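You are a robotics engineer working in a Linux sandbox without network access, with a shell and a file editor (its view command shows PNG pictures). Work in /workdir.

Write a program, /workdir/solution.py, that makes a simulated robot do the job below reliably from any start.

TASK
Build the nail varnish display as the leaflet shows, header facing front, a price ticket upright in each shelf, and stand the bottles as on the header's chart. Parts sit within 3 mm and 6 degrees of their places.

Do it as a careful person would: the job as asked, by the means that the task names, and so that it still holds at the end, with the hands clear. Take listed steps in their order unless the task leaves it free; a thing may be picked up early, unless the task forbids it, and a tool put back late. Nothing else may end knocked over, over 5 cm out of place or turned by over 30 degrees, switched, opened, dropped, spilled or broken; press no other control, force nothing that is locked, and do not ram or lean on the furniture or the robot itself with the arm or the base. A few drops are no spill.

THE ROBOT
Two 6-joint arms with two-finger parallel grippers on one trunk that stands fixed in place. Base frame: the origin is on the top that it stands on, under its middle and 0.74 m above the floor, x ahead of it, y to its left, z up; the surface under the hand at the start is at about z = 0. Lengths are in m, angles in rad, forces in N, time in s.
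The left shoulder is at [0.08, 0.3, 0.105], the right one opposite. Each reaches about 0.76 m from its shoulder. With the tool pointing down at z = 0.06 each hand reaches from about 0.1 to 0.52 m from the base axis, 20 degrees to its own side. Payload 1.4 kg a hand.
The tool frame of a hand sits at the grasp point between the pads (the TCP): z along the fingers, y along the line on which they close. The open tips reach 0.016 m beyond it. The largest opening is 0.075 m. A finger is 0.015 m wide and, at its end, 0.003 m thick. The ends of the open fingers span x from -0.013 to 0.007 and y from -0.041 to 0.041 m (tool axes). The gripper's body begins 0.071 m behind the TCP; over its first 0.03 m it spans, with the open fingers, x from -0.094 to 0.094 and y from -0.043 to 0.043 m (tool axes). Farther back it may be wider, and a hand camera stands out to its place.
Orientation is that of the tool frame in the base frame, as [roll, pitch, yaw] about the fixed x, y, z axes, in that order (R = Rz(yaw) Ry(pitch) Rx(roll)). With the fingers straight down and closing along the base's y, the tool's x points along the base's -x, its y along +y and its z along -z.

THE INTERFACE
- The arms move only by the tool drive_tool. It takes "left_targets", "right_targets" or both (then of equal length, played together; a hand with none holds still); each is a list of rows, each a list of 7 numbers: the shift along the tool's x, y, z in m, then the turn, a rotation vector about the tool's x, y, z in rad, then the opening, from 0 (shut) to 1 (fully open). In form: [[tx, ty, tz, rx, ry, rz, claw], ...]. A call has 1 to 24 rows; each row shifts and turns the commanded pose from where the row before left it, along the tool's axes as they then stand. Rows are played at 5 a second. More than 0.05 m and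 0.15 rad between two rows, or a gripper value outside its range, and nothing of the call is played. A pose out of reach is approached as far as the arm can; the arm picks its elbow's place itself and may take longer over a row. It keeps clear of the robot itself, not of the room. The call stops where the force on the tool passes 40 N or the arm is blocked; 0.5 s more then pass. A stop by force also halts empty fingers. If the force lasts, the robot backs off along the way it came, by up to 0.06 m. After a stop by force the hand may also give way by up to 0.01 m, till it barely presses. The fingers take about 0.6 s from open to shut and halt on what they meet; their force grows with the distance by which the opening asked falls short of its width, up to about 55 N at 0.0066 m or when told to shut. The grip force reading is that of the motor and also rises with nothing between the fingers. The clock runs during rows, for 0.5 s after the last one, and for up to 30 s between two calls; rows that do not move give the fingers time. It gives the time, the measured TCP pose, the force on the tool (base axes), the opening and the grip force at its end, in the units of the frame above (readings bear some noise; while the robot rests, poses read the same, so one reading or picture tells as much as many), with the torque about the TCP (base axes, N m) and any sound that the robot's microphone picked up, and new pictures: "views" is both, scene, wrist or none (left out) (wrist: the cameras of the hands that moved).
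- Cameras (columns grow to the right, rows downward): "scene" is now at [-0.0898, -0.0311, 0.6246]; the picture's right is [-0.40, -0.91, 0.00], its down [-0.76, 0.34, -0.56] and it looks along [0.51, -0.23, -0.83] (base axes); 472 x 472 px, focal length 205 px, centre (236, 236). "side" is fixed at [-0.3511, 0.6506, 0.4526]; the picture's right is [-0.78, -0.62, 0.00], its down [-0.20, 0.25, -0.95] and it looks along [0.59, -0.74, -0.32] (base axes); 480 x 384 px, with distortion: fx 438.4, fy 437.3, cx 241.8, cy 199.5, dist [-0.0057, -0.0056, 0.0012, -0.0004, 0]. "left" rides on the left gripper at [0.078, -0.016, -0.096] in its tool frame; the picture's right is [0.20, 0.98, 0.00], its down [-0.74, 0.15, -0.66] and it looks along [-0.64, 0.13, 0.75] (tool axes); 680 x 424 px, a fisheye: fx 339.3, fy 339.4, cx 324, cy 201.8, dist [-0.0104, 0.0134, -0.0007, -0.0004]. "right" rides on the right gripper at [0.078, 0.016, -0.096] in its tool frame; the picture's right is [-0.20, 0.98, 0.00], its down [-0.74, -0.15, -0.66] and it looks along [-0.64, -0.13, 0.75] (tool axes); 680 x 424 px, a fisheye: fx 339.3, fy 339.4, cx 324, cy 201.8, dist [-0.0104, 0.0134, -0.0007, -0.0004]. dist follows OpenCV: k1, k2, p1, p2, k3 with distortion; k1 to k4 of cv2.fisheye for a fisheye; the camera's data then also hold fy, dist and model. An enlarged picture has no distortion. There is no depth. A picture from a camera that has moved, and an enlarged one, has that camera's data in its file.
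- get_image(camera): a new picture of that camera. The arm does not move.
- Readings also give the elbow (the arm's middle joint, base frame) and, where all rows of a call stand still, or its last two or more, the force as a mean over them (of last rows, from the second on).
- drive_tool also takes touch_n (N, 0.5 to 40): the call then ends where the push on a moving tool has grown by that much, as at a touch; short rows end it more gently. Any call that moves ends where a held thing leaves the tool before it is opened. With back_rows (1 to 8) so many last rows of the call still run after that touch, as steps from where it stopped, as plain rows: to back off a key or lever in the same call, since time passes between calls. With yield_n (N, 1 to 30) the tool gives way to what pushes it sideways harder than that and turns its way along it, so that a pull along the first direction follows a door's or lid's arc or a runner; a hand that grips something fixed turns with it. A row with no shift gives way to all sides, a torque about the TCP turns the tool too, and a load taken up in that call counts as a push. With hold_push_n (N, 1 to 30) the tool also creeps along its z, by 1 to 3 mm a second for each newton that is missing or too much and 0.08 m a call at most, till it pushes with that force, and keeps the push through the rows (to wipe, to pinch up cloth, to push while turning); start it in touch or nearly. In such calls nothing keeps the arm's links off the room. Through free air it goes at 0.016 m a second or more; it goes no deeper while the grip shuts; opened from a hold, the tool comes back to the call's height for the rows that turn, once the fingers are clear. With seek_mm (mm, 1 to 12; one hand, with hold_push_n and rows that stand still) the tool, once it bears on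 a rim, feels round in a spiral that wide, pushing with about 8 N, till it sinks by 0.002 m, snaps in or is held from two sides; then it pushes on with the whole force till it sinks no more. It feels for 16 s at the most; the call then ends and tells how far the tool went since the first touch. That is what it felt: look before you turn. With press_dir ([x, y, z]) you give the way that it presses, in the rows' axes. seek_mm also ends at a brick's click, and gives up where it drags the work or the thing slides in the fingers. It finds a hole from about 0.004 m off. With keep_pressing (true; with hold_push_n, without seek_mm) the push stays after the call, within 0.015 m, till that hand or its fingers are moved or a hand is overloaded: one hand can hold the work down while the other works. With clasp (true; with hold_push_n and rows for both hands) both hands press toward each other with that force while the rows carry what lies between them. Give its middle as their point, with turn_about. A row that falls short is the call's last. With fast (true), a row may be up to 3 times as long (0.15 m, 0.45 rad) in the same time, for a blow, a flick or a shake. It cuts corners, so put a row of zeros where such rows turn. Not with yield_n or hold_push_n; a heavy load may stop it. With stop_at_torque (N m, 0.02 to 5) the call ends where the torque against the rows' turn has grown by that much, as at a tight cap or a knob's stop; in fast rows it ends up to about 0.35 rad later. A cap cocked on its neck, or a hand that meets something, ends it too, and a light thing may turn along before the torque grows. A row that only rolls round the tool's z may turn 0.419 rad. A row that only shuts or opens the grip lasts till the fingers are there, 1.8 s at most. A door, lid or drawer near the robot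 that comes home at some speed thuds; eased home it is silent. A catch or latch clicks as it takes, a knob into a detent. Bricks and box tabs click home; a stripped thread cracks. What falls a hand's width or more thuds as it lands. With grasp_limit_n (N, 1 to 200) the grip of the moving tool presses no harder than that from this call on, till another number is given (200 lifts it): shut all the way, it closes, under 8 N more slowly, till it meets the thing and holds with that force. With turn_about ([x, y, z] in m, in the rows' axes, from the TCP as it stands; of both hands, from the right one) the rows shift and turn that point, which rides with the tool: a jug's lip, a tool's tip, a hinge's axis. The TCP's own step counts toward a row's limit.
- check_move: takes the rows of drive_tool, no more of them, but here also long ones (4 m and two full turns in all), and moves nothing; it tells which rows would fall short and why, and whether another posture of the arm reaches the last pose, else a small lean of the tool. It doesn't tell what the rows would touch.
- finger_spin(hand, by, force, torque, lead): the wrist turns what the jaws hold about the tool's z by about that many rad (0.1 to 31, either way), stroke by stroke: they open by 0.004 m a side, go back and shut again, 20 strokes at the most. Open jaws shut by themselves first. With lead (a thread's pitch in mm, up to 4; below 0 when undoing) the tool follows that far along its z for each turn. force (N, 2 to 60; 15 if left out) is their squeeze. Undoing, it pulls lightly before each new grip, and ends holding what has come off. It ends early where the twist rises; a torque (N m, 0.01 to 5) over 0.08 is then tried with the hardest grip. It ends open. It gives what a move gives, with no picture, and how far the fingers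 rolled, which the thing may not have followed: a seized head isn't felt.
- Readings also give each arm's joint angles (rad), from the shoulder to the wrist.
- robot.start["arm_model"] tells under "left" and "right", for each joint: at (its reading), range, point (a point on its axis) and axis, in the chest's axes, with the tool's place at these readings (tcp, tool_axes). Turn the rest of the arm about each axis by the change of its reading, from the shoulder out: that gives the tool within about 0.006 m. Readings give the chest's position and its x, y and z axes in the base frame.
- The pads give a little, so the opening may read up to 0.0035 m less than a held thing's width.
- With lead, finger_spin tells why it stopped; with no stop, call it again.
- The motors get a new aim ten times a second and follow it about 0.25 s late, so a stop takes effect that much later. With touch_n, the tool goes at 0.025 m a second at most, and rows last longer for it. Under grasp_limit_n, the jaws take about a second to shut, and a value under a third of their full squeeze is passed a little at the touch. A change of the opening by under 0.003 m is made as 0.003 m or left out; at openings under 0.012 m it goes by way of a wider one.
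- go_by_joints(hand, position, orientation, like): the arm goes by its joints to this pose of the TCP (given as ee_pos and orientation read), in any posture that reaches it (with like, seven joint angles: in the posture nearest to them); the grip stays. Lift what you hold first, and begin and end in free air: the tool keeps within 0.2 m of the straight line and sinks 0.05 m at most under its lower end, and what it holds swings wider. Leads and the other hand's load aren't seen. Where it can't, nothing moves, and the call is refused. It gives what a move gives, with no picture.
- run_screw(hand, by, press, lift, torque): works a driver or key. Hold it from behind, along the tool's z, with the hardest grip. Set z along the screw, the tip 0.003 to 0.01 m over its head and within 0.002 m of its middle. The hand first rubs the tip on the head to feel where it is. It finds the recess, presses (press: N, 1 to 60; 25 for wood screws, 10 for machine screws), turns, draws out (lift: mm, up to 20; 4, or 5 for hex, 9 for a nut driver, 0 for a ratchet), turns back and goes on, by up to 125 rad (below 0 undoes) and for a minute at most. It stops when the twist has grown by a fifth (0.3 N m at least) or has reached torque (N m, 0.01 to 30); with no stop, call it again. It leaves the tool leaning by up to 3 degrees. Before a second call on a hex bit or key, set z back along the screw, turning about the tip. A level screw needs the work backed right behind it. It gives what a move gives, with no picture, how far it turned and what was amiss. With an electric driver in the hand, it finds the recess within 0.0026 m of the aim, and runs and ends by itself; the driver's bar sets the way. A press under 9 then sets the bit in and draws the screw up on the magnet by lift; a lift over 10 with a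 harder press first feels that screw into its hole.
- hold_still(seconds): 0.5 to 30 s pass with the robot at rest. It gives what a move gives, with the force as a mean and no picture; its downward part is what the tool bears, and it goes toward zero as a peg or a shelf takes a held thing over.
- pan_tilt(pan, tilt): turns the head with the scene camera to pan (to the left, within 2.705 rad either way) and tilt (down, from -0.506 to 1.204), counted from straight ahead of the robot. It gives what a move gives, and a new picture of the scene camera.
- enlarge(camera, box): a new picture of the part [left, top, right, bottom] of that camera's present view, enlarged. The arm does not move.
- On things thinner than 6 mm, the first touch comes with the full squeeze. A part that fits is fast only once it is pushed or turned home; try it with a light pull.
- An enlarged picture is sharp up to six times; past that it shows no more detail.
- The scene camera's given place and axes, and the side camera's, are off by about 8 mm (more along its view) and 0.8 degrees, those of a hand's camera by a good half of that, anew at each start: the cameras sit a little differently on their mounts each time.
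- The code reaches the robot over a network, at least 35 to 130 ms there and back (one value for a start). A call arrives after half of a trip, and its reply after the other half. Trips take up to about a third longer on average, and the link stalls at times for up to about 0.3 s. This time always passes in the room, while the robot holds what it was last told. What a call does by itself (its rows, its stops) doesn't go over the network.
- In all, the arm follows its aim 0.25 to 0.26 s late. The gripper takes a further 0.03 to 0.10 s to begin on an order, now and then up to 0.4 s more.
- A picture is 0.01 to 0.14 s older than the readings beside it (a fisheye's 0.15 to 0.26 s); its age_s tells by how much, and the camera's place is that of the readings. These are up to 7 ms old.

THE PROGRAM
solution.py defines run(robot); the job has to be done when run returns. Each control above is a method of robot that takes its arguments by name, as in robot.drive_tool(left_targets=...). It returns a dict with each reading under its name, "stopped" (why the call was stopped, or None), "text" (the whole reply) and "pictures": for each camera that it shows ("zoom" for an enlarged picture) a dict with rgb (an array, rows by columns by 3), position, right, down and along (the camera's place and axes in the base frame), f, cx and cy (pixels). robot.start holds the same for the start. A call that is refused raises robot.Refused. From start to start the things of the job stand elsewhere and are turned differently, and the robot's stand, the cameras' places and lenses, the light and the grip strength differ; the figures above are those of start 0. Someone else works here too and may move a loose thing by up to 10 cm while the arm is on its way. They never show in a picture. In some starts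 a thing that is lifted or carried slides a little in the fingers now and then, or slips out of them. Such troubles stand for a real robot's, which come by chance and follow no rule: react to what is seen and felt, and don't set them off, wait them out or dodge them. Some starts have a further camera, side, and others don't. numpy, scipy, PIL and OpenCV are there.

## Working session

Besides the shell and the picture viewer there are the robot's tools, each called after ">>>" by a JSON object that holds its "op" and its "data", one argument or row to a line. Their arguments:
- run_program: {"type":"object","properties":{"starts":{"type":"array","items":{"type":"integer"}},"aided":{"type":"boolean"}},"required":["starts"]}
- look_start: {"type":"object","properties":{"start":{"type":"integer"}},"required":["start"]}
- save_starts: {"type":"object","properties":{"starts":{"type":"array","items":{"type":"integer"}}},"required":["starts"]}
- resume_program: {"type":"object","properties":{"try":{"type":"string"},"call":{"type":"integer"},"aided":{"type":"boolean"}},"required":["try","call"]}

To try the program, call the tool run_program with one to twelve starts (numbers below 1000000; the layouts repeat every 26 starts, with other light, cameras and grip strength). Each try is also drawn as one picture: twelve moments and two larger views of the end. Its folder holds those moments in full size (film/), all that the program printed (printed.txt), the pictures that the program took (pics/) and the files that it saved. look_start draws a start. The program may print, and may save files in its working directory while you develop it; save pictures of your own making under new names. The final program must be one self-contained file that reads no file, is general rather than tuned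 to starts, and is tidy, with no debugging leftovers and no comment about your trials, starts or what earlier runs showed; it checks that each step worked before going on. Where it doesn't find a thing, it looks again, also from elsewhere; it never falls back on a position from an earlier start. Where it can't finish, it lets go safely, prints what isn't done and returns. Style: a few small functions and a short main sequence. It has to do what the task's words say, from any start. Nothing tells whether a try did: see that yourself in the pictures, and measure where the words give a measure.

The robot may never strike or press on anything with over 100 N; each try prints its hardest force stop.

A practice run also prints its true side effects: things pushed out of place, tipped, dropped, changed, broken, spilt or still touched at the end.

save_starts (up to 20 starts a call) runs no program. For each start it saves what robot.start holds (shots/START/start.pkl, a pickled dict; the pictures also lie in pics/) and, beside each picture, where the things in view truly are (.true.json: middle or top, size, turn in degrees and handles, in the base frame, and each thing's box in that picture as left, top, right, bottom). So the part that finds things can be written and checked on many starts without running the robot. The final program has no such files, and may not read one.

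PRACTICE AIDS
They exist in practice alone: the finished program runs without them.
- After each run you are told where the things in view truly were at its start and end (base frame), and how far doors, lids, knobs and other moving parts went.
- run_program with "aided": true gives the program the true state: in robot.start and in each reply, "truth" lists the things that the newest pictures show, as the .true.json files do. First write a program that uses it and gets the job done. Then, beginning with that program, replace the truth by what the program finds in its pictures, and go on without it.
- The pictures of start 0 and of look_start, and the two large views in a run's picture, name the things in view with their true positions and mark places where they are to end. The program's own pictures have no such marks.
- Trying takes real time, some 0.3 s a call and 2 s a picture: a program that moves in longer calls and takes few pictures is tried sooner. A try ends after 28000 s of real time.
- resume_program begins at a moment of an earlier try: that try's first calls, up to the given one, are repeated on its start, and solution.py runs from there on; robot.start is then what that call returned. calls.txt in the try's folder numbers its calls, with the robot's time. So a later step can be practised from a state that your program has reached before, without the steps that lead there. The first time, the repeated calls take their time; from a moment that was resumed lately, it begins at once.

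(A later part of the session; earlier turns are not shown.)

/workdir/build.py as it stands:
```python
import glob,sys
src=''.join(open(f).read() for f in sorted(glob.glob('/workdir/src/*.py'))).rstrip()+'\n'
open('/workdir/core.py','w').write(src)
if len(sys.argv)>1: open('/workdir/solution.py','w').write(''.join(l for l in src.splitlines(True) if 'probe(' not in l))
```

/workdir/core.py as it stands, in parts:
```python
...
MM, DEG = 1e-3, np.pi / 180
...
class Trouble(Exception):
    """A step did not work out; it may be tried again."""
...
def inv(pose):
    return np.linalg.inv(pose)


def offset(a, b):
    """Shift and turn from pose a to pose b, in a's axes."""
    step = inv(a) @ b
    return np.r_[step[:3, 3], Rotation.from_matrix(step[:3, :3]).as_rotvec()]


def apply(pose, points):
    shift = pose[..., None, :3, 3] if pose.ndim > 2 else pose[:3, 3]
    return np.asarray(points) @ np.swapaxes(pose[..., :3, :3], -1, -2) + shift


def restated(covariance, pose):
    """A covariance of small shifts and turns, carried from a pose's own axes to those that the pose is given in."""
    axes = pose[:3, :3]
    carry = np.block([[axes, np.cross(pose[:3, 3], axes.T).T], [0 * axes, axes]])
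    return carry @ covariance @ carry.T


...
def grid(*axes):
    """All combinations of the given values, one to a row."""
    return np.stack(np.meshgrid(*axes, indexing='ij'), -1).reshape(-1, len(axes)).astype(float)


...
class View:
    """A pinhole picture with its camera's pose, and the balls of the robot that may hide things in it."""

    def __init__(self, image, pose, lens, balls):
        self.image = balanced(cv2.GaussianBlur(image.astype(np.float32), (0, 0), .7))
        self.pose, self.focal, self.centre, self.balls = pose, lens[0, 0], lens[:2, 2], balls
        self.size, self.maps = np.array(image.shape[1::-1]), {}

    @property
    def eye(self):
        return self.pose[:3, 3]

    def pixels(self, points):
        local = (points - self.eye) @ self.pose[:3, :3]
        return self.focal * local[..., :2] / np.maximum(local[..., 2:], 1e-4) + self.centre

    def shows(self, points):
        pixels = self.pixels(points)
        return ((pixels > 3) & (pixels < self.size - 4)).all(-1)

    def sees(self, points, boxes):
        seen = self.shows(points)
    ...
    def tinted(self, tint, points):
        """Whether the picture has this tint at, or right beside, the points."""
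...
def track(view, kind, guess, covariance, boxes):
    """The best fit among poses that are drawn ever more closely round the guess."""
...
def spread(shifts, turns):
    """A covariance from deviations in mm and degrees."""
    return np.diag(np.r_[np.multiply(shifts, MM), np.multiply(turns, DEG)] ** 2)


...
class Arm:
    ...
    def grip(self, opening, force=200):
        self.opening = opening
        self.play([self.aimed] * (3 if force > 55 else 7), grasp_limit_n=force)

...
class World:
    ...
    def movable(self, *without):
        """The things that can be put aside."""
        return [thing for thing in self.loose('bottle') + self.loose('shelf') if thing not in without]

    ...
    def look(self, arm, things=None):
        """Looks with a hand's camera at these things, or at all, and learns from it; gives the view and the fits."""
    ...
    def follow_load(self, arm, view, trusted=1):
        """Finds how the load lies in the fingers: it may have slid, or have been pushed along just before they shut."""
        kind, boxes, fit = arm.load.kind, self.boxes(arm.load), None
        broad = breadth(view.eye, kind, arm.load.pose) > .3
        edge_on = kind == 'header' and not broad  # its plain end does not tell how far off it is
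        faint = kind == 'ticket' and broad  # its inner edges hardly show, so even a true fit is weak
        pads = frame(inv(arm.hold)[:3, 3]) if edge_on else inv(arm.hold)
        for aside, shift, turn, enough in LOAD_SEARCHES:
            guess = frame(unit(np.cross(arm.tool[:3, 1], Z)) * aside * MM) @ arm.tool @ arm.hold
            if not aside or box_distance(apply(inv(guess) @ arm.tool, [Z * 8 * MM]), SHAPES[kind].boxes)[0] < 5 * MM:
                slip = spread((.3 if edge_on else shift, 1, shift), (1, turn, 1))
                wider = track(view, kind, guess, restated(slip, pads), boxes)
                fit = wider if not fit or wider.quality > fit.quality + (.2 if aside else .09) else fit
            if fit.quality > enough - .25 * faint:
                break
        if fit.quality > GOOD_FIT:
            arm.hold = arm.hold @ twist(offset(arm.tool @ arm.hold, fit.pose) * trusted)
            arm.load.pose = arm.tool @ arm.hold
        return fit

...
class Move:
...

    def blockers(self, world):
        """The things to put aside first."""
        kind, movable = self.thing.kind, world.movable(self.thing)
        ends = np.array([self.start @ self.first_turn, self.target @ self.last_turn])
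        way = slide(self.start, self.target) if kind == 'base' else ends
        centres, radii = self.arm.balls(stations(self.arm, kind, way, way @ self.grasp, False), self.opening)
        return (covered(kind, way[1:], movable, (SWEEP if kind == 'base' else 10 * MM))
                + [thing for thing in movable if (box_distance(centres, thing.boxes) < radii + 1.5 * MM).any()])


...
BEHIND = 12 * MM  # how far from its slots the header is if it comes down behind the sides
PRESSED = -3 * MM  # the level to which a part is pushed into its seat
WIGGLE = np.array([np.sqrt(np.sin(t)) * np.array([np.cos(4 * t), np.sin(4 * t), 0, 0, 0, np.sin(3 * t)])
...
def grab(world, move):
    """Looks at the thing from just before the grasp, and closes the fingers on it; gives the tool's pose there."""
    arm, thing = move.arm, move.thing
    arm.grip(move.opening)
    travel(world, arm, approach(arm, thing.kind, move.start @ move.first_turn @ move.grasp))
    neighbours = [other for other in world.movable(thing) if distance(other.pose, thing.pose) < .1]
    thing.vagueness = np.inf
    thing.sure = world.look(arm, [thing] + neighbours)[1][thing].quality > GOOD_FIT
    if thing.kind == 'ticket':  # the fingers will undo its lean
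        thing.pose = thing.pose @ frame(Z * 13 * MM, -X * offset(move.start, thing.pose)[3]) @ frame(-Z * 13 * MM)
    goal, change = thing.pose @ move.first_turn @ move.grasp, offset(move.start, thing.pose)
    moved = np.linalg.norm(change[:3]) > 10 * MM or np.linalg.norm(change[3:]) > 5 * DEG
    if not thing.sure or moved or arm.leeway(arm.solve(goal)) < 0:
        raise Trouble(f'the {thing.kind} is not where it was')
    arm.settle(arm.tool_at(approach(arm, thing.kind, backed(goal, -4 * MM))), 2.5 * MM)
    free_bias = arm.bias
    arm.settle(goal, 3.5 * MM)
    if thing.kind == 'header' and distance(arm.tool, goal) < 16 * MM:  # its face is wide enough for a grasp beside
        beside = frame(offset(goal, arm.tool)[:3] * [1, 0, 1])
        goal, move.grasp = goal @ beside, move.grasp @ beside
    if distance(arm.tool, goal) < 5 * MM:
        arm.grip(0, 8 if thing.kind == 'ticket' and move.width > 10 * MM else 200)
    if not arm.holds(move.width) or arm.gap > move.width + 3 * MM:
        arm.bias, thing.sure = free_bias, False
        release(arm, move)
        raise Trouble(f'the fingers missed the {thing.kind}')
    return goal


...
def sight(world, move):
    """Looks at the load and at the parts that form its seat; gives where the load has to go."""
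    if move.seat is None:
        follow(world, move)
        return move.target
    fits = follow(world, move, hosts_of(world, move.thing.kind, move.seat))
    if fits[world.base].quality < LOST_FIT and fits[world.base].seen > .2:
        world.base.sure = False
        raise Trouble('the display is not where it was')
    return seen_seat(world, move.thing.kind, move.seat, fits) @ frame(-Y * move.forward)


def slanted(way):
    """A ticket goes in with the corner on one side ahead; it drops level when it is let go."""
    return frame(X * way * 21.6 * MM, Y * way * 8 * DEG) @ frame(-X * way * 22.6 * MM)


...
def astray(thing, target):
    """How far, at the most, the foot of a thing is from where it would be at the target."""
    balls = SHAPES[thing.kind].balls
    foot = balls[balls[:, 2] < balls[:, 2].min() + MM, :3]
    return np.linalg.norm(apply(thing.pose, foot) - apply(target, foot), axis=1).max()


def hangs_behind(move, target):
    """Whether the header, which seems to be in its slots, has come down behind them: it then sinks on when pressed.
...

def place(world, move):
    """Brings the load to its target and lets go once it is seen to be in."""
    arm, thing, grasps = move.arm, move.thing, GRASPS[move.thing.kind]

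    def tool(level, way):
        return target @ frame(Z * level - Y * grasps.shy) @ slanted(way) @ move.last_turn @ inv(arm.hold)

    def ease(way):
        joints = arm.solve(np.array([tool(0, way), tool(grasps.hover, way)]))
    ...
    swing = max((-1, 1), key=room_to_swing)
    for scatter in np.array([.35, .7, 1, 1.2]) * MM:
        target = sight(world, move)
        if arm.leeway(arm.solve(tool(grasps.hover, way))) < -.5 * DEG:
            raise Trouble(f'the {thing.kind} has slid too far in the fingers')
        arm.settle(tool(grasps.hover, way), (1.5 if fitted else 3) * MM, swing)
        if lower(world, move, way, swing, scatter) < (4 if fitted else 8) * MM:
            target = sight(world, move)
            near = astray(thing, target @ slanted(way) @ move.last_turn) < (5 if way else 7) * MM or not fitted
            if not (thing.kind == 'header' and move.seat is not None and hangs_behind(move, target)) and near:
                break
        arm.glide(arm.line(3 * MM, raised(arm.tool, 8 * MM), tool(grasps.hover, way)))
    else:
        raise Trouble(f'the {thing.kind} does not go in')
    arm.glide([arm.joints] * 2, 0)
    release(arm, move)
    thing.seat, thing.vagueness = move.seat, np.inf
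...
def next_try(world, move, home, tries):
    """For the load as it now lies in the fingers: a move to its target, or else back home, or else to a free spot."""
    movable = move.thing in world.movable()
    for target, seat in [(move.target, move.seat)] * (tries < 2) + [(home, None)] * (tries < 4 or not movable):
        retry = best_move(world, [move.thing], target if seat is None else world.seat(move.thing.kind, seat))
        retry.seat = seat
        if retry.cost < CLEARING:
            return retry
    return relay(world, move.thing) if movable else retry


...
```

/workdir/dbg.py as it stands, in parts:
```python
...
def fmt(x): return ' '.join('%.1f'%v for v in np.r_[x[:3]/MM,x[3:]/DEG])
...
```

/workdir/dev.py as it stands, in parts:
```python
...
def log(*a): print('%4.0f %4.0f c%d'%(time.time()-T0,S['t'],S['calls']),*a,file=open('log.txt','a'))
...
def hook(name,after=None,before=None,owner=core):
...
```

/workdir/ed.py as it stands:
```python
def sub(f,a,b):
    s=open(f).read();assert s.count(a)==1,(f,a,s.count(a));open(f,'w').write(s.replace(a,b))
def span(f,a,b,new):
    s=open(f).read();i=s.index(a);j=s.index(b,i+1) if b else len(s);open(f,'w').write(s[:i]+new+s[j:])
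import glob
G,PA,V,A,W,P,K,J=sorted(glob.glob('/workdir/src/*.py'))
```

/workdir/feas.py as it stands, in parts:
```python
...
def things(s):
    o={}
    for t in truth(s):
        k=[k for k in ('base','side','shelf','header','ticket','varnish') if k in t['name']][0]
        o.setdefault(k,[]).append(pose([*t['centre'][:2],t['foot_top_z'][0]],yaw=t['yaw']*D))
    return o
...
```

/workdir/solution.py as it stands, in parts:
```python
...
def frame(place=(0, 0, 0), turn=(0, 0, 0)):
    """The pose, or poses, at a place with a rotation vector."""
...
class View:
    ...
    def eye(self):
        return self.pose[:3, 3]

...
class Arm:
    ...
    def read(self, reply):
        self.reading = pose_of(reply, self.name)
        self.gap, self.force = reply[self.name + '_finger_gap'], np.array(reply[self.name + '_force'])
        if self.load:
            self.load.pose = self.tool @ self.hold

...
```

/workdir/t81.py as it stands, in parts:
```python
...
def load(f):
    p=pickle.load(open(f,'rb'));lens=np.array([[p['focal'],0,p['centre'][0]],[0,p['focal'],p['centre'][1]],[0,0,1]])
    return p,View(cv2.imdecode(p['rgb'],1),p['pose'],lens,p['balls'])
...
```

View /workdir/pics/a.png

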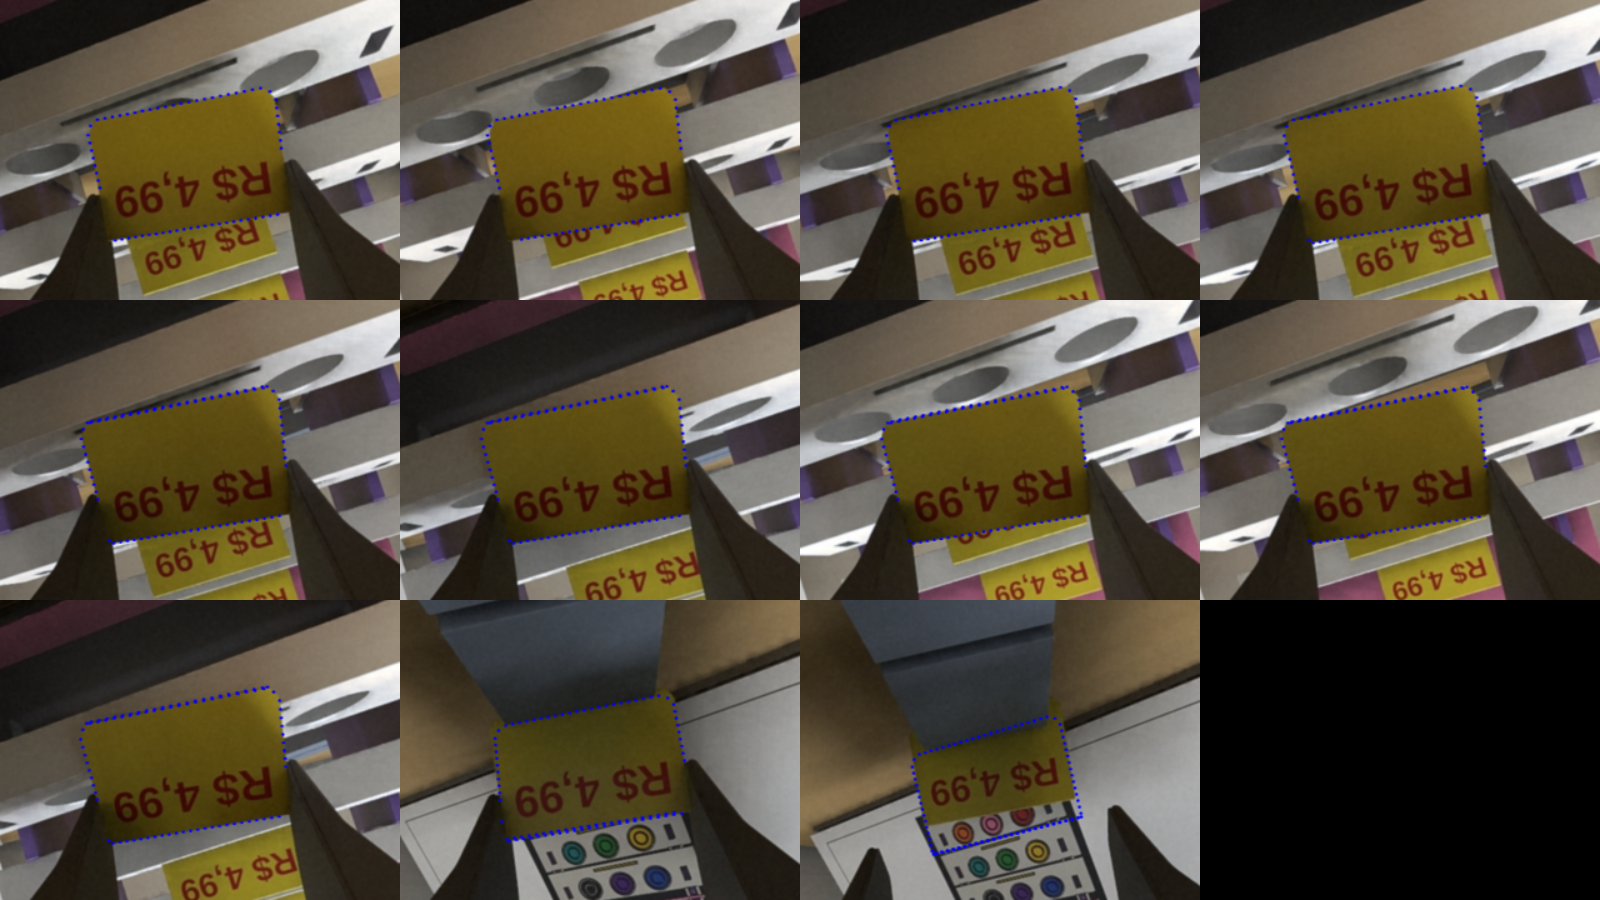

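```bash
cd /workdir && cp -r src src_v5 && python3 - <<'E'
from ed import *
sub(P,'''    def blockers(self, world):''','''    @property
    def by_ends(self):
        """Whether a ticket is held by its ends. It is then seen face-on, and it can pivot in the fingers."""
        return self.thing.kind == 'ticket' and self.width > 10 * MM

    def blockers(self, world):''')
sub(K,"arm.grip(0, 8 if thing.kind == 'ticket' and move.width > 10 * MM else 200)","arm.grip(0, END_GRIP if move.by_ends else 200)")
sub(K,"PRESSED = -3 * MM","END_GRIP = 18  # in N, on a ticket's ends\nPRESSED = -3 * MM")
sub(W,"faint = kind == 'ticket' and broad  # its inner edges hardly show, so even a true fit is weak","faint = kind == 'ticket' and broad  # with its foot hidden, a wide search would lead it astray")
sub(W,"if fit.quality > enough - .25 * faint:","if fit.quality > enough - .25 * (faint and fit.seen < .68):")
sub(K,"""        raise Trouble('the display is not where it was')
""","""        raise Trouble('the display is not where it was')
    if move.by_ends and abs(offset(inv(move.grasp), move.arm.hold)[3]) > 10 * DEG:
        raise Trouble('the ticket has pivoted in the fingers')
""")
sub(K,"def place(world, move):",'''def has_gone_in(world, move, target, way):
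    """Whether the load, which has come down far enough, is in its seat or holder and not beside it."""
    thing = move.thing
    near = astray(thing, target @ slanted(way) @ move.last_turn) < (5 if way else 7) * MM
    if move.seat is not None and thing.kind == 'header':
        return not hangs_behind(move, target) and near
    if move.seat is not None and move.by_ends and near:  # the shelf must hide its foot
        view = world.look(move.arm, [])[0]
        return not view.tinted('yellow', apply(thing.pose, grid((-8, 0, 8), [0], [3]) * MM)).all()
    return near


def place(world, move):''')
span(K,"            near = astray(thing, target @ slanted(way) @ move.last_turn) < (5 if way else 7) * MM or not","                break\n","            if not fitted or has_gone_in(world, move, target, way):\n")
sub(K,"""    movable = move.thing in world.movable()
    for target, seat in [(move.target, move.seat)] * (tries < 2) + [(home, None)] * (tries < 4 or not movable):""","""    movable, onward = move.thing in world.movable(), tries < (5 if move.by_ends else 2)
    for target, seat in [(move.target, move.seat)] * onward + [(home, None)] * (tries < 4 or not movable):""")
E
python3 build.py && diff -r src_v5 src; cat > t99.py <<'E'
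from dbg import *
for r,ns in (('048_start248',(107,108,109,110)),('049_start334',(111,112,114,117,121,123,125,126))):
  for n in ns:
    p=pickle.load(open('runs/%s/looks/%03d.pkl'%(r,n),'rb'));rgb=cv2.imdecode(p['rgb'],1)
    v=View(rgb,p['pose'],np.array([[p['focal'],0,p['centre'][0]],[0,p['focal'],p['centre'][1]],[0,0,1]]),p['balls'])
    k=[i for i,f in enumerate(p['fits']) if f[4]][0];pose=p['fits'][k][1];bx=p['boxes'][k];hold=inv(p['tool'])@pose
    ws=[track(v,'ticket',pose,restated(spread((s,1,s),(1,t,1)),inv(hold)),bx) for s,t in ((3,3),(6,10),(6,10),(5,22),(5,22))]
    print(r,n,[v.tinted('yellow',apply(pose,grid((-8,0,8),[0],[z])*MM)).sum() for z in (1,3,5,7,9)],' '.join('%.0f:%.2f/%.2f'%(offset(pose,f.pose)[3]/DEG,f.quality,f.seen) for f in ws))
E
python3 t99.py
```

```text
diff -r src_v5/5_world.py src/5_world.py
323c323
<         faint = kind == 'ticket' and broad  # its inner edges hardly show, so even a true fit is weak
---
>         faint = kind == 'ticket' and broad  # with its foot hidden, a wide search would lead it astray
331c331
<             if fit.quality > enough - .25 * faint:
---
>             if fit.quality > enough - .25 * (faint and fit.seen < .68):
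diff -r src_v5/6_planner.py src/6_planner.py
269a270,274
>     @property
>     def by_ends(self):
>         """Whether a ticket is held by its ends. It is then seen face-on, and it can pivot in the fingers."""
>         return self.thing.kind == 'ticket' and self.width > 10 * MM
> 
diff -r src_v5/7_skills.py src/7_skills.py
5a6
> END_GRIP = 18  # in N, on a ticket's ends
32c33
<         arm.grip(0, 8 if thing.kind == 'ticket' and move.width > 10 * MM else 200)
---
>         arm.grip(0, END_GRIP if move.by_ends else 200)
100a102,103
>     if move.by_ends and abs(offset(inv(move.grasp), move.arm.hold)[3]) > 10 * DEG:
>         raise Trouble('the ticket has pivoted in the fingers')
158a162,173
> def has_gone_in(world, move, target, way):
>     """Whether the load, which has come down far enough, is in its seat or holder and not beside it."""
>     thing = move.thing
>     near = astray(thing, target @ slanted(way) @ move.last_turn) < (5 if way else 7) * MM
>     if move.seat is not None and thing.kind == 'header':
>         return not hangs_behind(move, target) and near
>     if move.seat is not None and move.by_ends and near:  # the shelf must hide its foot
>         view = world.look(move.arm, [])[0]
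>         return not view.tinted('yellow', apply(thing.pose, grid((-8, 0, 8), [0], [3]) * MM)).all()
>     return near
> 
> 
184,185c199
<             near = astray(thing, target @ slanted(way) @ move.last_turn) < (5 if way else 7) * MM or not fitted
<             if not (thing.kind == 'header' and move.seat is not None and hangs_behind(move, target)) and near:
---
>             if not fitted or has_gone_in(world, move, target, way):
215,216c229,230
<     movable = move.thing in world.movable()
<     for target, seat in [(move.target, move.seat)] * (tries < 2) + [(home, None)] * (tries < 4 or not movable):
---
>     movable, onward = move.thing in world.movable(), tries < (5 if move.by_ends else 2)
>     for target, seat in [(move.target, move.seat)] * onward + [(home, None)] * (tries < 4 or not movable):
048_start248 107 [np.int64(3), np.int64(3), np.int64(3), np.int64(3), np.int64(3)] 0:0.60/0.78 1:0.65/0.75 1:0.65/0.73 1:0.65/0.75 1:0.65/0.73
048_start248 108 [np.int64(3), np.int64(3), np.int64(3), np.int64(3), np.int64(3)] 0:0.73/0.85 0:0.73/0.82 0:0.72/0.81 1:0.72/0.80 0:0.73/0.85
048_start248 109 [np.int64(3), np.int64(3), np.int64(3), np.int64(3), np.int64(3)] 0:0.64/0.83 1:0.64/0.81 1:0.65/0.75 1:0.64/0.76 1:0.64/0.78
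048_start248 110 [np.int64(0), np.int64(0), np.int64(1), np.int64(2), np.int64(3)] -1:0.69/0.58 -0:0.72/0.39 -1:0.72/0.46 -2:0.72/0.46 -2:0.72/0.46
049_start334 111 [np.int64(3), np.int64(3), np.int64(3), np.int64(3), np.int64(3)] -0:0.75/0.78 -1:0.75/0.77 -1:0.81/0.76 -1:0.80/0.77 -1:0.80/0.76
049_start334 112 [np.int64(3), np.int64(3), np.int64(3), np.int64(3), np.int64(3)] -0:0.64/0.80 -1:0.72/0.73 -1:0.64/0.82 -1:0.72/0.73 -1:0.72/0.76
049_start334 114 [np.int64(3), np.int64(3), np.int64(3), np.int64(3), np.int64(3)] 0:0.72/0.74 1:0.71/0.76 0:0.72/0.78 -0:0.72/0.75 0:0.78/0.76
049_start334 117 [np.int64(1), np.int64(3), np.int64(3), np.int64(3), np.int64(3)] 0:0.75/0.41 -0:0.75/0.39 0:0.72/0.46 -1:0.73/0.42 -0:0.75/0.41
049_start334 121 [np.int64(3), np.int64(3), np.int64(3), np.int64(3), np.int64(3)] 0:0.74/0.77 0:0.74/0.78 0:0.82/0.68 0:0.83/0.67 0:0.74/0.78
049_start334 123 [np.int64(1), np.int64(3), np.int64(3), np.int64(3), np.int64(3)] 1:0.70/0.56 5:0.74/0.56 -1:0.73/0.46 7:0.74/0.56 6:0.75/0.55
049_start334 125 [np.int64(1), np.int64(3), np.int64(3), np.int64(3), np.int64(3)] 1:0.68/0.56 4:0.69/0.58 4:0.69/0.58 5:0.70/0.59 -1:0.68/0.44
049_start334 126 [np.int64(0), np.int64(1), np.int64(3), np.int64(3), np.int64(3)] 1:0.66/0.57 4:0.69/0.55 3:0.67/0.57 5:0.69/0.55 3:0.67/0.57
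```

```bash
cd /workdir && python3 - <<'E'
from ed import *
sub(W,"fit.seen < .68","fit.seen < .63")
sub(K,"grid((-8, 0, 8), [0], [3])","grid((-8, 0, 8), [0], [1.5])")
E
python3 build.py; ls runs/048_start248/w*.pkl | tr '\n' ' '; grep -n "CHECKPOINT" runs/048_start248/log.txt | tr '\n' ' '; python3 - <<'E'
from dbg import *
w=pickle.load(open('runs/048_start248/w668.pkl','rb'));print(vars(w).keys(),vars(w.things[0]).keys(),vars(w.arms[0]).keys())
E
printf 'runs/048_start248/w668.pkl 1\n' > resume.txt; cat > /workdir/devend.py <<'E'
from dev import *
def setup(force,aside):
    core.END_GRIP=force
    _ss=core.seen_seat
    def ss(w,kind,n,fits):
        S['k']=S.get('k',0)+1
        return _ss(w,kind,n,fits)@frame(Y*MM*aside*(S['k']<7))
    core.seen_seat=ss
    _f=core.follow
    def f(w,m,*a):
        r=_f(w,m,*a);log('   hold',fmt(offset(inv(m.grasp),m.arm.hold)),'seat',fmt(offset(m.target,m.thing.pose)),'gap %.1f'%(m.arm.gap/MM),S['last'].get('right_gripper_force'));return r
    core.follow=f
    hook('has_gone_in',lambda r,*a: log('  gone in',r))
    hook('next_try',lambda m,*a: log('  next_try',m.seat,m.cost,fmt(offset(np.eye(4),m.last_turn))))
E
printf 'import sys\nsys.path.insert(0,"/workdir")\nfrom devend import *\nsetup(40,3.5)\ndef run(robot): dev_run(robot)\n' > solution.py
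```

```text
runs/048_start248/w1037.pkl runs/048_start248/w1079.pkl runs/048_start248/w1123.pkl runs/048_start248/w1196.pkl runs/048_start248/w140.pkl runs/048_start248/w214.pkl runs/048_start248/w254.pkl runs/048_start248/w303.pkl runs/048_start248/w349.pkl runs/048_start248/w395.pkl runs/048_start248/w439.pkl runs/048_start248/w504.pkl runs/048_start248/w570.pkl runs/048_start248/w668.pkl runs/048_start248/w745.pkl runs/048_start248/w790.pkl runs/048_start248/w843.pkl runs/048_start248/w883.pkl runs/048_start248/w948.pkl runs/048_start248/w988.pkl 29: 370  209 c140 CHECKPOINT 48:1063  347 c214 CHECKPOINT 62:1115  416 c254 CHECKPOINT 78:1179  487 c303 CHECKPOINT 91:1237  553 c349 CHECKPOINT 104:1297  623 c395 CHECKPOINT 117:1356  685 c439 CHECKPOINT 138:1468  776 c504 CHECKPOINT 161:1579  875 c570 CHECKPOINT 190:1723 1018 c668 CHECKPOINT 214:1827 1126 c745 CHECKPOINT 229:1900 1192 c790 CHECKPOINT 245:1974 1271 c843 CHECKPOINT 258:2028 1330 c883 CHECKPOINT 280:2145 1428 c948 CHECKPOINT 293:2199 1483 c988 CHECKPOINT 310:2276 1552 c1037 CHECKPOINT 323:2335 1612 c1079 CHECKPOINT 336:2394 1675 c1123 CHECKPOINT 358:2516 1780 c1196 CHECKPOINT dict_keys(['robot', 'things', 'holders', 'room', 'site', 'errors', 'covariance', 'scene_error', 'setbacks', 'arms', 'cart']) dict_keys(['kind', 'pose', 'seat', 'colours', 'weights', 'racked', 'surveyed', 'first_seen_from', 'vagueness', 'sure', 'inspections']) dict_keys(['robot', 'name', 'errors', 'hand', 'shoulder', 'opening', 'load', 'hold', 'bias', 'calibrated', 'reading', 'gap', 'force', 'aim', 'adrift', 'pinch'])
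```

>>> {"op": "resume_program", "data": {
  "try": "048_start248",
  "call": 668,
  "aided": true
}}

```text
start 248: the program ran to its end; ended at 1144 s after 81 calls; force stops 0; side effects: none; picture: runs/062_start248/film.png
truly, at the start (base frame, m): black display base middle [0.375, -0.329, 0.013], turned -178.0 degrees; purple stepped side middle [0.418, -0.464, 0.062], turned -87.0 degrees; purple stepped side middle [0.421, -0.52, 0.062], turned -87.0 degrees; white shelf bar middle [0.193, -0.16, 0.008], turned -153.0 degrees; white shelf bar middle [0.339, -0.093, 0.008], turned -92.0 degrees; white shelf bar middle [0.408, 0.024, 0.008], turned 86.0 degrees; pink header card middle [0.545, -0.165, 0.074], turned -56.0 degrees; yellow price ticket middle [0.398, -0.61, 0.023], turned -116.0 degrees; yellow price ticket middle [0.443, -0.632, 0.023], turned -116.0 degrees; yellow price ticket middle [0.488, -0.654, 0.023], turned -116.0 degrees; red nail varnish middle [0.304, -0.57, 0.033], turned -170.0 degrees; pink nail varnish middle [0.113, -0.498, 0.033], turned -96.0 degrees; orange nail varnish middle [0.125, -0.668, 0.033], turned 103.0 degrees; yellow nail varnish middle [0.184, -0.364, 0.033], turned -96.0 degrees; green nail varnish middle [0.258, -0.449, 0.033], turned -95.0 degrees; teal nail varnish middle [0.262, -0.557, 0.033], turned -85.0 degrees
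truly, at the end (base frame, m): black display base middle [0.409, -0.286, 0.013], turned -70.0 degrees; purple stepped side middle [0.385, -0.22, 0.063], turned -70.0 degrees; purple stepped side middle [0.433, -0.351, 0.063], turned -70.0 degrees; white shelf bar middle [0.443, -0.272, 0.095], turned -70.0 degrees; white shelf bar middle [0.356, -0.304, 0.039], turned -70.0 degrees; white shelf bar middle [0.4, -0.289, 0.067], turned -70.0 degrees; pink header card middle [0.472, -0.262, 0.159], turned -70.0 degrees; yellow price ticket middle [0.429, -0.278, 0.109], turned -70.0 degrees; yellow price ticket middle [0.386, -0.294, 0.081], turned -69.0 degrees; yellow price ticket middle [0.341, -0.31, 0.053], turned -70.0 degrees; red nail varnish middle [0.304, -0.57, 0.033], turned -170.0 degrees; yellow nail varnish middle [0.184, -0.364, 0.033], turned -96.0 degrees; green nail varnish middle [0.258, -0.449, 0.033], turned -95.0 degrees; teal nail varnish middle [0.262, -0.557, 0.033], turned -85.0 degrees; blue nail varnish middle [0.227, -0.625, 0.033], turned 160.0 degrees; purple nail varnish middle [0.191, -0.435, 0.033], turned -124.0 degrees
```

```bash
cd /workdir; grep -v -E "err |survey" runs/062_start248/log.txt | cut -c1-140; tail -8 runs/062_start248/joints.txt | cut -c1-20,100-200
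```

```text
 698    0 c668 RESUME runs/048_start248/w668.pkl
 699    0 c668 CHECKPOINT
 703    0 c668 CHECKPOINT
 704    0 c668 MOVE ticket 2 right 2.0 (379 -630 6 y64) -> (326 -331 36 y-70) pad(-10 0 26) w2 tilt 0
 711 1031 c675 look 001 right ba:0.63/0.22 ti:0.15/0.50 bo:0.64/0.77 
 711 1031 c675 TROUBLE in grab the ticket is not where it was
 733 1055 c693 look 003 right ba:0.67/0.10 
 738 1055 c693 scene error 2.3 -1.0 2.7 -0.4 -0.4 -0.2
 739 1055 c693 MOVE ticket 2 right 3.9 (477 -677 7 y-114) -> (326 -331 36 y-69) pad(0 0 26) w50 tilt 42
 746 1069 c700 look 004 right ti:0.74/0.73 
 757 1085 c711 look 005 right ti*:0.66/0.77 
 757 1085 c711    hold -1.2 0.1 0.3 0.4 0.4 -0.1 seat 376.4 19.1 -16.4 -0.6 -1.2 134.8 gap 49.1 None
 757 1085 c711   gap 49.1 hold -1.2 0.1 0.3 0.4 0.4 -0.1
 763 1091 c714 look 006 right ba:0.46/0.42 ti*:0.62/0.81 sh0:0.78/0.91 
 763 1091 c714    hold -2.0 0.1 0.2 1.1 0.4 -0.3 seat 0.1 0.8 21.7 -11.3 1.8 179.1 gap 49.1 None
 778 1106 c721 look 007 right ba:0.53/0.41 ti*:0.67/0.83 sh0:0.79/0.97 
 778 1106 c721    hold -1.8 -0.0 -0.2 1.9 0.4 -0.2 seat 1.8 5.3 25.3 -12.6 1.2 179.5 gap 49.1 None
 789 1114 c726 look 008 right ba:0.47/0.38 ti*:0.69/0.77 sh0:0.74/0.87 
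 789 1114 c726    hold -1.9 0.2 0.0 2.3 0.5 -0.2 seat 3.3 7.9 13.2 -13.3 -1.1 179.1 gap 49.1 None
 808 1126 c733 look 009 right ba:0.49/0.39 ti*:0.72/0.58 sh0:0.77/0.73 
 808 1126 c733    hold -1.9 0.1 -0.2 3.0 0.4 -0.2 seat -0.6 2.4 5.2 -14.1 1.6 179.0 gap 49.1 None
 822 1132 c737   lower 1.5 calls 17
 823 1132 c738 look 010 right ba:0.48/0.39 ti*:0.75/0.58 sh0:0.76/0.76 
 823 1132 c738    hold -2.1 0.2 -0.2 3.8 0.3 -0.2 seat -0.6 1.7 4.7 -14.0 2.2 178.5 gap 49.1 None
 825 1132 c739 look 011 right ba:0.48/0.39 ti*:0.73/0.60 
 825 1132 c739   gone in True
 833 1139 c746 look 012 right ba:0.49/0.40 ti2:0.70/0.68 
 833 1139 c746   placed -0.9 -0.1 -1.4 -0.2 0.7 -0.2
 837 1144 c749 look 013 right ba:0.64/0.30 
 837 1144 c749 CHECKPOINT
725 right 30 | -7.0720 0.93 -0.04 -0.25 0.10 | 0.90 -0.10 2.80 | 49.1 1
730 right 30 | -6.8820 0.93 -0.04 -0.25 0.10 | -2.00 -0.90 1.60 | 49.1 1
732 right 14 | -5.81.20 0.93 -0.04 -0.25 0.10 | -2.10 -2.10 3.40 | 49.1 1
737 right 26 | -5.78.20 0.93 -0.04 -0.25 0.10 | -1.60 -0.60 2.00 | 49.1 1
741 right 4 | -6.04 20 0.93 -0.04 -0.25 0.10 | -3.20 -1.70 0.50 | 49.1 1
743 right 3 | -6.04 0 0.93 -0.04 -0.25 0.10 | -1.20 0.60 0.20 | 62.1 0
745 right 12 | -8.130 0.93 -0.04 -0.25 0.10 | 1.10 0.00 -0.20 | 62.1 0
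748 right 14 | 6.70  0.93 -0.04 -0.25 0.10 | -1.90 -1.30 -2.20 | 62.1 0
```

```bash
cd /workdir && printf 'import sys\nsys.path.insert(0,"/workdir")\nfrom devend import *\nsetup(4,-3.5)\ndef run(robot): dev_run(robot)\n' > solution.py
```

```text
(no output)
```

>>> {"op": "resume_program", "data": {
  "try": "048_start248",
  "call": 668,
  "aided": true
}}

```text
start 248: the program ran to its end; ended at 2044 s after 491 calls; force stops 0; side effects: none; picture: runs/063_start248/film.png
truly, at the start (base frame, m): black display base middle [0.375, -0.329, 0.013], turned -178.0 degrees; purple stepped side middle [0.418, -0.464, 0.062], turned -87.0 degrees; purple stepped side middle [0.421, -0.52, 0.062], turned -87.0 degrees; white shelf bar middle [0.193, -0.16, 0.008], turned -153.0 degrees; white shelf bar middle [0.339, -0.093, 0.008], turned -92.0 degrees; white shelf bar middle [0.408, 0.024, 0.008], turned 86.0 degrees; pink header card middle [0.545, -0.165, 0.074], turned -56.0 degrees; yellow price ticket middle [0.398, -0.61, 0.023], turned -116.0 degrees; yellow price ticket middle [0.443, -0.632, 0.023], turned -116.0 degrees; yellow price ticket middle [0.488, -0.654, 0.023], turned -116.0 degrees; red nail varnish middle [0.304, -0.57, 0.033], turned -170.0 degrees; pink nail varnish middle [0.113, -0.498, 0.033], turned -96.0 degrees; orange nail varnish middle [0.125, -0.668, 0.033], turned 103.0 degrees; yellow nail varnish middle [0.184, -0.364, 0.033], turned -96.0 degrees; green nail varnish middle [0.258, -0.449, 0.033], turned -95.0 degrees; teal nail varnish middle [0.262, -0.557, 0.033], turned -85.0 degrees
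truly, at the end (base frame, m): black display base middle [0.409, -0.286, 0.013], turned -70.0 degrees; purple stepped side middle [0.385, -0.22, 0.063], turned -70.0 degrees; purple stepped side middle [0.433, -0.351, 0.063], turned -70.0 degrees; white shelf bar middle [0.443, -0.272, 0.095], turned -70.0 degrees; white shelf bar middle [0.357, -0.305, 0.039], turned -70.0 degrees; white shelf bar middle [0.4, -0.29, 0.067], turned -70.0 degrees; pink header card middle [0.472, -0.262, 0.159], turned -70.0 degrees; yellow price ticket middle [0.429, -0.278, 0.109], turned -70.0 degrees; yellow price ticket middle [0.386, -0.294, 0.081], turned -69.0 degrees; yellow price ticket middle [0.338, -0.301, 0.048], turned -110.0 degrees; red nail varnish middle [0.304, -0.57, 0.033], turned -170.0 degrees; pink nail varnish middle [0.113, -0.498, 0.033], turned -96.0 degrees; orange nail varnish middle [0.125, -0.668, 0.033], turned 103.0 degrees; yellow nail varnish middle [0.184, -0.364, 0.033], turned -96.0 degrees; green nail varnish middle [0.258, -0.449, 0.033], turned -95.0 degrees; teal nail varnish middle [0.262, -0.557, 0.033], turned -85.0 degrees
```

```bash
cd /workdir; grep -v -E "err |survey" runs/063_start248/log.txt | cut -c1-125 | tail -n +6 | head -90
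```

```text
  15 1031 c675 TROUBLE in grab the ticket is not where it was
  40 1054 c693 look 003 right ba:0.66/0.10 
  47 1054 c693 scene error 1.9 -1.5 0.3 -0.5 -0.9 -0.1
  48 1054 c693 MOVE ticket 2 right 4.0 (478 -678 9 y66) -> (326 -331 36 y-70) pad(0 0 26) w50 tilt 30
  55 1067 c698 look 004 right ti:0.60/0.81 
  59 1076 c704   settle 6 -4.2 -1.2 0.4 0.1 -0.6 -0.0 bias 2.2 4.3 -3.5 0.3 0.2 0.1
  68 1089 c713 look 005 right ti*:0.46/0.83 
  68 1089 c713    hold -1.2 -1.6 0.4 0.5 -0.4 -0.5 seat 378.0 22.8 -12.5 -0.8 -2.9 134.4 gap 49.1 None
  68 1089 c713   gap 49.1 hold -1.2 -1.6 0.4 0.5 -0.4 -0.5
  75 1095 c716 look 006 right ba:0.48/0.37 ti*:0.55/0.76 sh0:0.82/0.75 
  75 1095 c716    hold -2.0 -2.7 -0.0 0.2 -1.4 -1.6 seat -3.3 -1.4 14.5 15.1 1.3 178.3 gap 49.3 None
  89 1110 c723 look 007 right ba:0.52/0.36 ti*:0.56/0.86 sh0:0.82/0.86 
  89 1110 c723    hold -1.4 -2.2 0.4 -0.5 -1.5 -2.0 seat 1.4 -3.4 26.8 12.7 -0.9 178.7 gap 49.3 None
  97 1118 c728 look 008 right ba:0.52/0.37 ti*:0.62/0.76 sh0:0.82/0.72 
  97 1118 c728    hold -1.7 -0.3 0.8 2.4 -1.1 -2.1 seat -0.7 -2.0 12.5 -11.6 -2.8 -179.3 gap 49.3 None
 108 1126 c733 look 009 right ba:0.50/0.37 ti*:0.65/0.80 sh0:0.81/0.71 
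 108 1126 c733    hold -2.0 2.5 1.5 5.8 -0.3 -2.1 seat 1.2 -3.4 12.5 -11.4 -4.2 -179.5 gap 49.3 None
 123 1138 c739   lower -2.4 calls 17
 124 1138 c740 look 010 right ba:0.49/0.37 ti*:0.66/0.86 sh0:0.78/0.59 
 124 1138 c740    hold -2.1 3.4 1.4 7.7 -0.1 -2.3 seat 0.9 -8.4 0.5 13.2 4.5 179.1 gap 49.3 None
 124 1138 c740   gone in False
 131 1143 c743 look 011 right ba:0.51/0.39 ti*:0.56/0.86 sh0:0.80/0.86 
 131 1143 c743    hold -1.9 4.0 1.8 8.6 -0.1 -2.5 seat 1.3 -1.6 24.2 12.3 1.6 179.3 gap 49.3 None
 144 1158 c750 look 012 right ba:0.51/0.38 ti*:0.55/0.86 sh0:0.79/0.90 
 144 1158 c750    hold -2.2 3.9 1.8 9.1 0.1 -2.7 seat -0.0 0.8 25.0 12.3 0.7 178.9 gap 49.3 None
 154 1165 c755 look 013 right ba:0.50/0.41 ti*:0.59/0.76 sh0:0.77/0.79 
 154 1165 c755    hold -2.4 5.5 2.6 10.6 0.7 -2.6 seat -0.5 2.7 11.8 -10.9 -0.6 -179.4 gap 49.1 None
 154 1165 c755 TROUBLE in sight the ticket has pivoted in the fingers
 156 1165 c756 look 014 right ba:0.49/0.40 ti*:0.59/0.80 
 156 1165 c756    hold -2.4 5.6 2.7 11.4 1.0 -2.8 seat -0.5 2.6 11.9 -10.5 -1.8 -179.5 gap 49.1 None
 156 1165 c756   next_try 2 1.1147716019785467 0.0 0.0 0.0 0.0 0.0 180.0
 156 1165 c756   gap 49.1 hold -0.0 0.0 0.0 -0.0 -0.0 0.0
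 164 1171 c759 look 015 right ba:0.49/0.42 ti*:0.60/0.85 sh0:0.78/0.92 
 164 1171 c759    hold 0.1 0.6 -0.4 1.0 0.2 -0.3 seat 0.5 -0.8 24.8 -12.8 1.8 179.3 gap 49.1 None
 174 1181 c764 look 016 right ba:0.50/0.43 ti*:0.67/0.88 sh0:0.79/0.97 
 174 1181 c764    hold 0.1 0.1 -0.5 2.3 0.3 -0.5 seat 1.2 2.6 26.0 -12.6 2.0 179.2 gap 49.1 None
 184 1189 c769 look 017 right ba:0.46/0.39 ti*:0.73/0.75 sh0:0.78/0.78 
 184 1189 c769    hold 0.3 1.2 0.1 3.9 -0.1 -0.5 seat 0.3 2.9 11.0 -12.2 1.4 179.5 gap 49.5 None
 191 1196 c773 STOPPED stopped in row 18 (right hand): the held thing left the tool; the commanded pose is now the measured o
 191 1196 c773 TEXT stopped in row 18 (right hand): the held thing left the tool; the commanded pose is now the measured one
 191 1196 c773 TROUBLE in lower right arm: stopped in row 18 (right hand): the held thing left the tool; the commanded pose i
 193 1196 c774 look 018 right ba:0.49/0.40 ti*:0.42/0.51 
 193 1196 c774 TROUBLE in carry the ticket has left the fingers
 215 1217 c792 look 020 right ba:0.61/0.32 
 220 1226 c797 look 021 right  
 237 1252 c808 look 022 left  
 257 1280 c819 look 023 right  
 261 1285 c822 look 024 right ba:0.64/0.14 
 265 1289 c825 look 025 right ba:0.68/0.21 
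 269 1295 c828 look 026 right  
 275 1305 c833 look 027 right  
 281 1313 c838 look 028 right ba:0.57/0.31 
 286 1318 c841 look 029 right ba:0.54/0.32 
 289 1322 c844 look 030 right  
 293 1328 c847 look 031 right ba:0.68/0.13 
 303 1334 c849 TROUBLE in route no free way for the left arm
 310 1334 c849 TROUBLE in route no free way for the left arm
 327 1367 c856 look 032 left  
 334 1367 c856 TROUBLE in route no free way for the left arm
 340 1367 c856 TROUBLE in route no free way for the left arm
 347 1367 c856 TROUBLE in route no free way for the left arm
 354 1367 c856 TROUBLE in route no free way for the left arm
 361 1367 c856 TROUBLE in route no free way for the left arm
 368 1367 c856 TROUBLE in route no free way for the left arm
 384 1406 c861 look 033 left  
 391 1420 c868 look 034 right  
 395 1423 c871 look 035 right ba:0.59/0.16 
 402 1436 c876 look 036 left  
 409 1448 c883 look 037 right ba:0.74/0.17 
 414 1456 c888 look 038 right  
 420 1465 c893 look 039 right ba:0.56/0.16 
 424 1471 c896 look 040 right ba:0.57/0.08 
 428 1474 c899 look 041 right ba:0.65/0.18 
 433 1479 c902 look 042 right ba:0.60/0.21 
 438 1479 c902 scene error 1.5 -0.2 11.9 0.8 -1.2 -0.1
 438 1479 c902 TROUBLE in refresh not found: ticket
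 460 1503 c918 look 044 right ba:0.71/0.29 ti0:0.30/0.84 ti1:0.22/0.66 
 466 1512 c923 look 045 right  
 475 1525 c930 look 046 left  
 484 1539 c937 look 047 right ba:0.38/0.44 
 488 1544 c940 look 048 right ba:0.69/0.06 
 493 1549 c943 look 049 right ba:0.68/0.11 
 497 1553 c946 look 050 right ba:0.76/0.11 
 502 1560 c949 look 051 right  
 515 1580 c956 look 052 left  
 527 1600 c965 look 053 right ba:0.57/0.15 
 532 1606 c968 look 054 right ba:0.59/0.09 
 537 1613 c971 look 055 right  
 544 1623 c976 look 056 right ba:0.49/0.23 
 547 1627 c979 look 057 right ba:0.54/0.18 
```

```bash
cd /workdir && python3 - <<'E'
from ed import *
sub(K,"END_GRIP = 18  # in N, on a ticket's ends","END_GRIP = 24  # in N, on a ticket's ends: firm, but too little to buckle it")
E
python3 build.py x && python3 -c "import ast;ast.parse(open('solution.py').read())" && awk 'length>120' solution.py | wc -l; grep -n -E "workdir|import dev|truth|open\(" solution.py; cp solution.py final_v6.py; head -22 solution.py; python3 -c "print([s%26 for s in (612,620,508,568,593,597,584,590)])"; ls runs | grep -E "start(612|620|508|568|593|597|584|590)$"
```

```text
0
"""Builds the nail varnish display: sides, shelves, header, tickets, then the bottles.

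Parts are found by fitting their known outlines to enlarged pictures. The display's base
also serves as the target on which arms and cameras are calibrated. Poses are 4x4 matrices
in the robot's base frame; the parts' drawings are in mm.
"""
import copy
import re
from contextlib import suppress

import cv2
import numpy as np
from scipy import ndimage
from scipy.linalg import block_diag
from scipy.optimize import least_squares, linear_sum_assignment
from scipy.spatial.transform import Rotation

MM, DEG = 1e-3, np.pi / 180
X, Y, Z = np.eye(3)
NO_BOXES = np.zeros((0, 15))
RANDOM = np.random.default_rng(0)

[14, 22, 14, 22, 21, 25, 12, 18]
```

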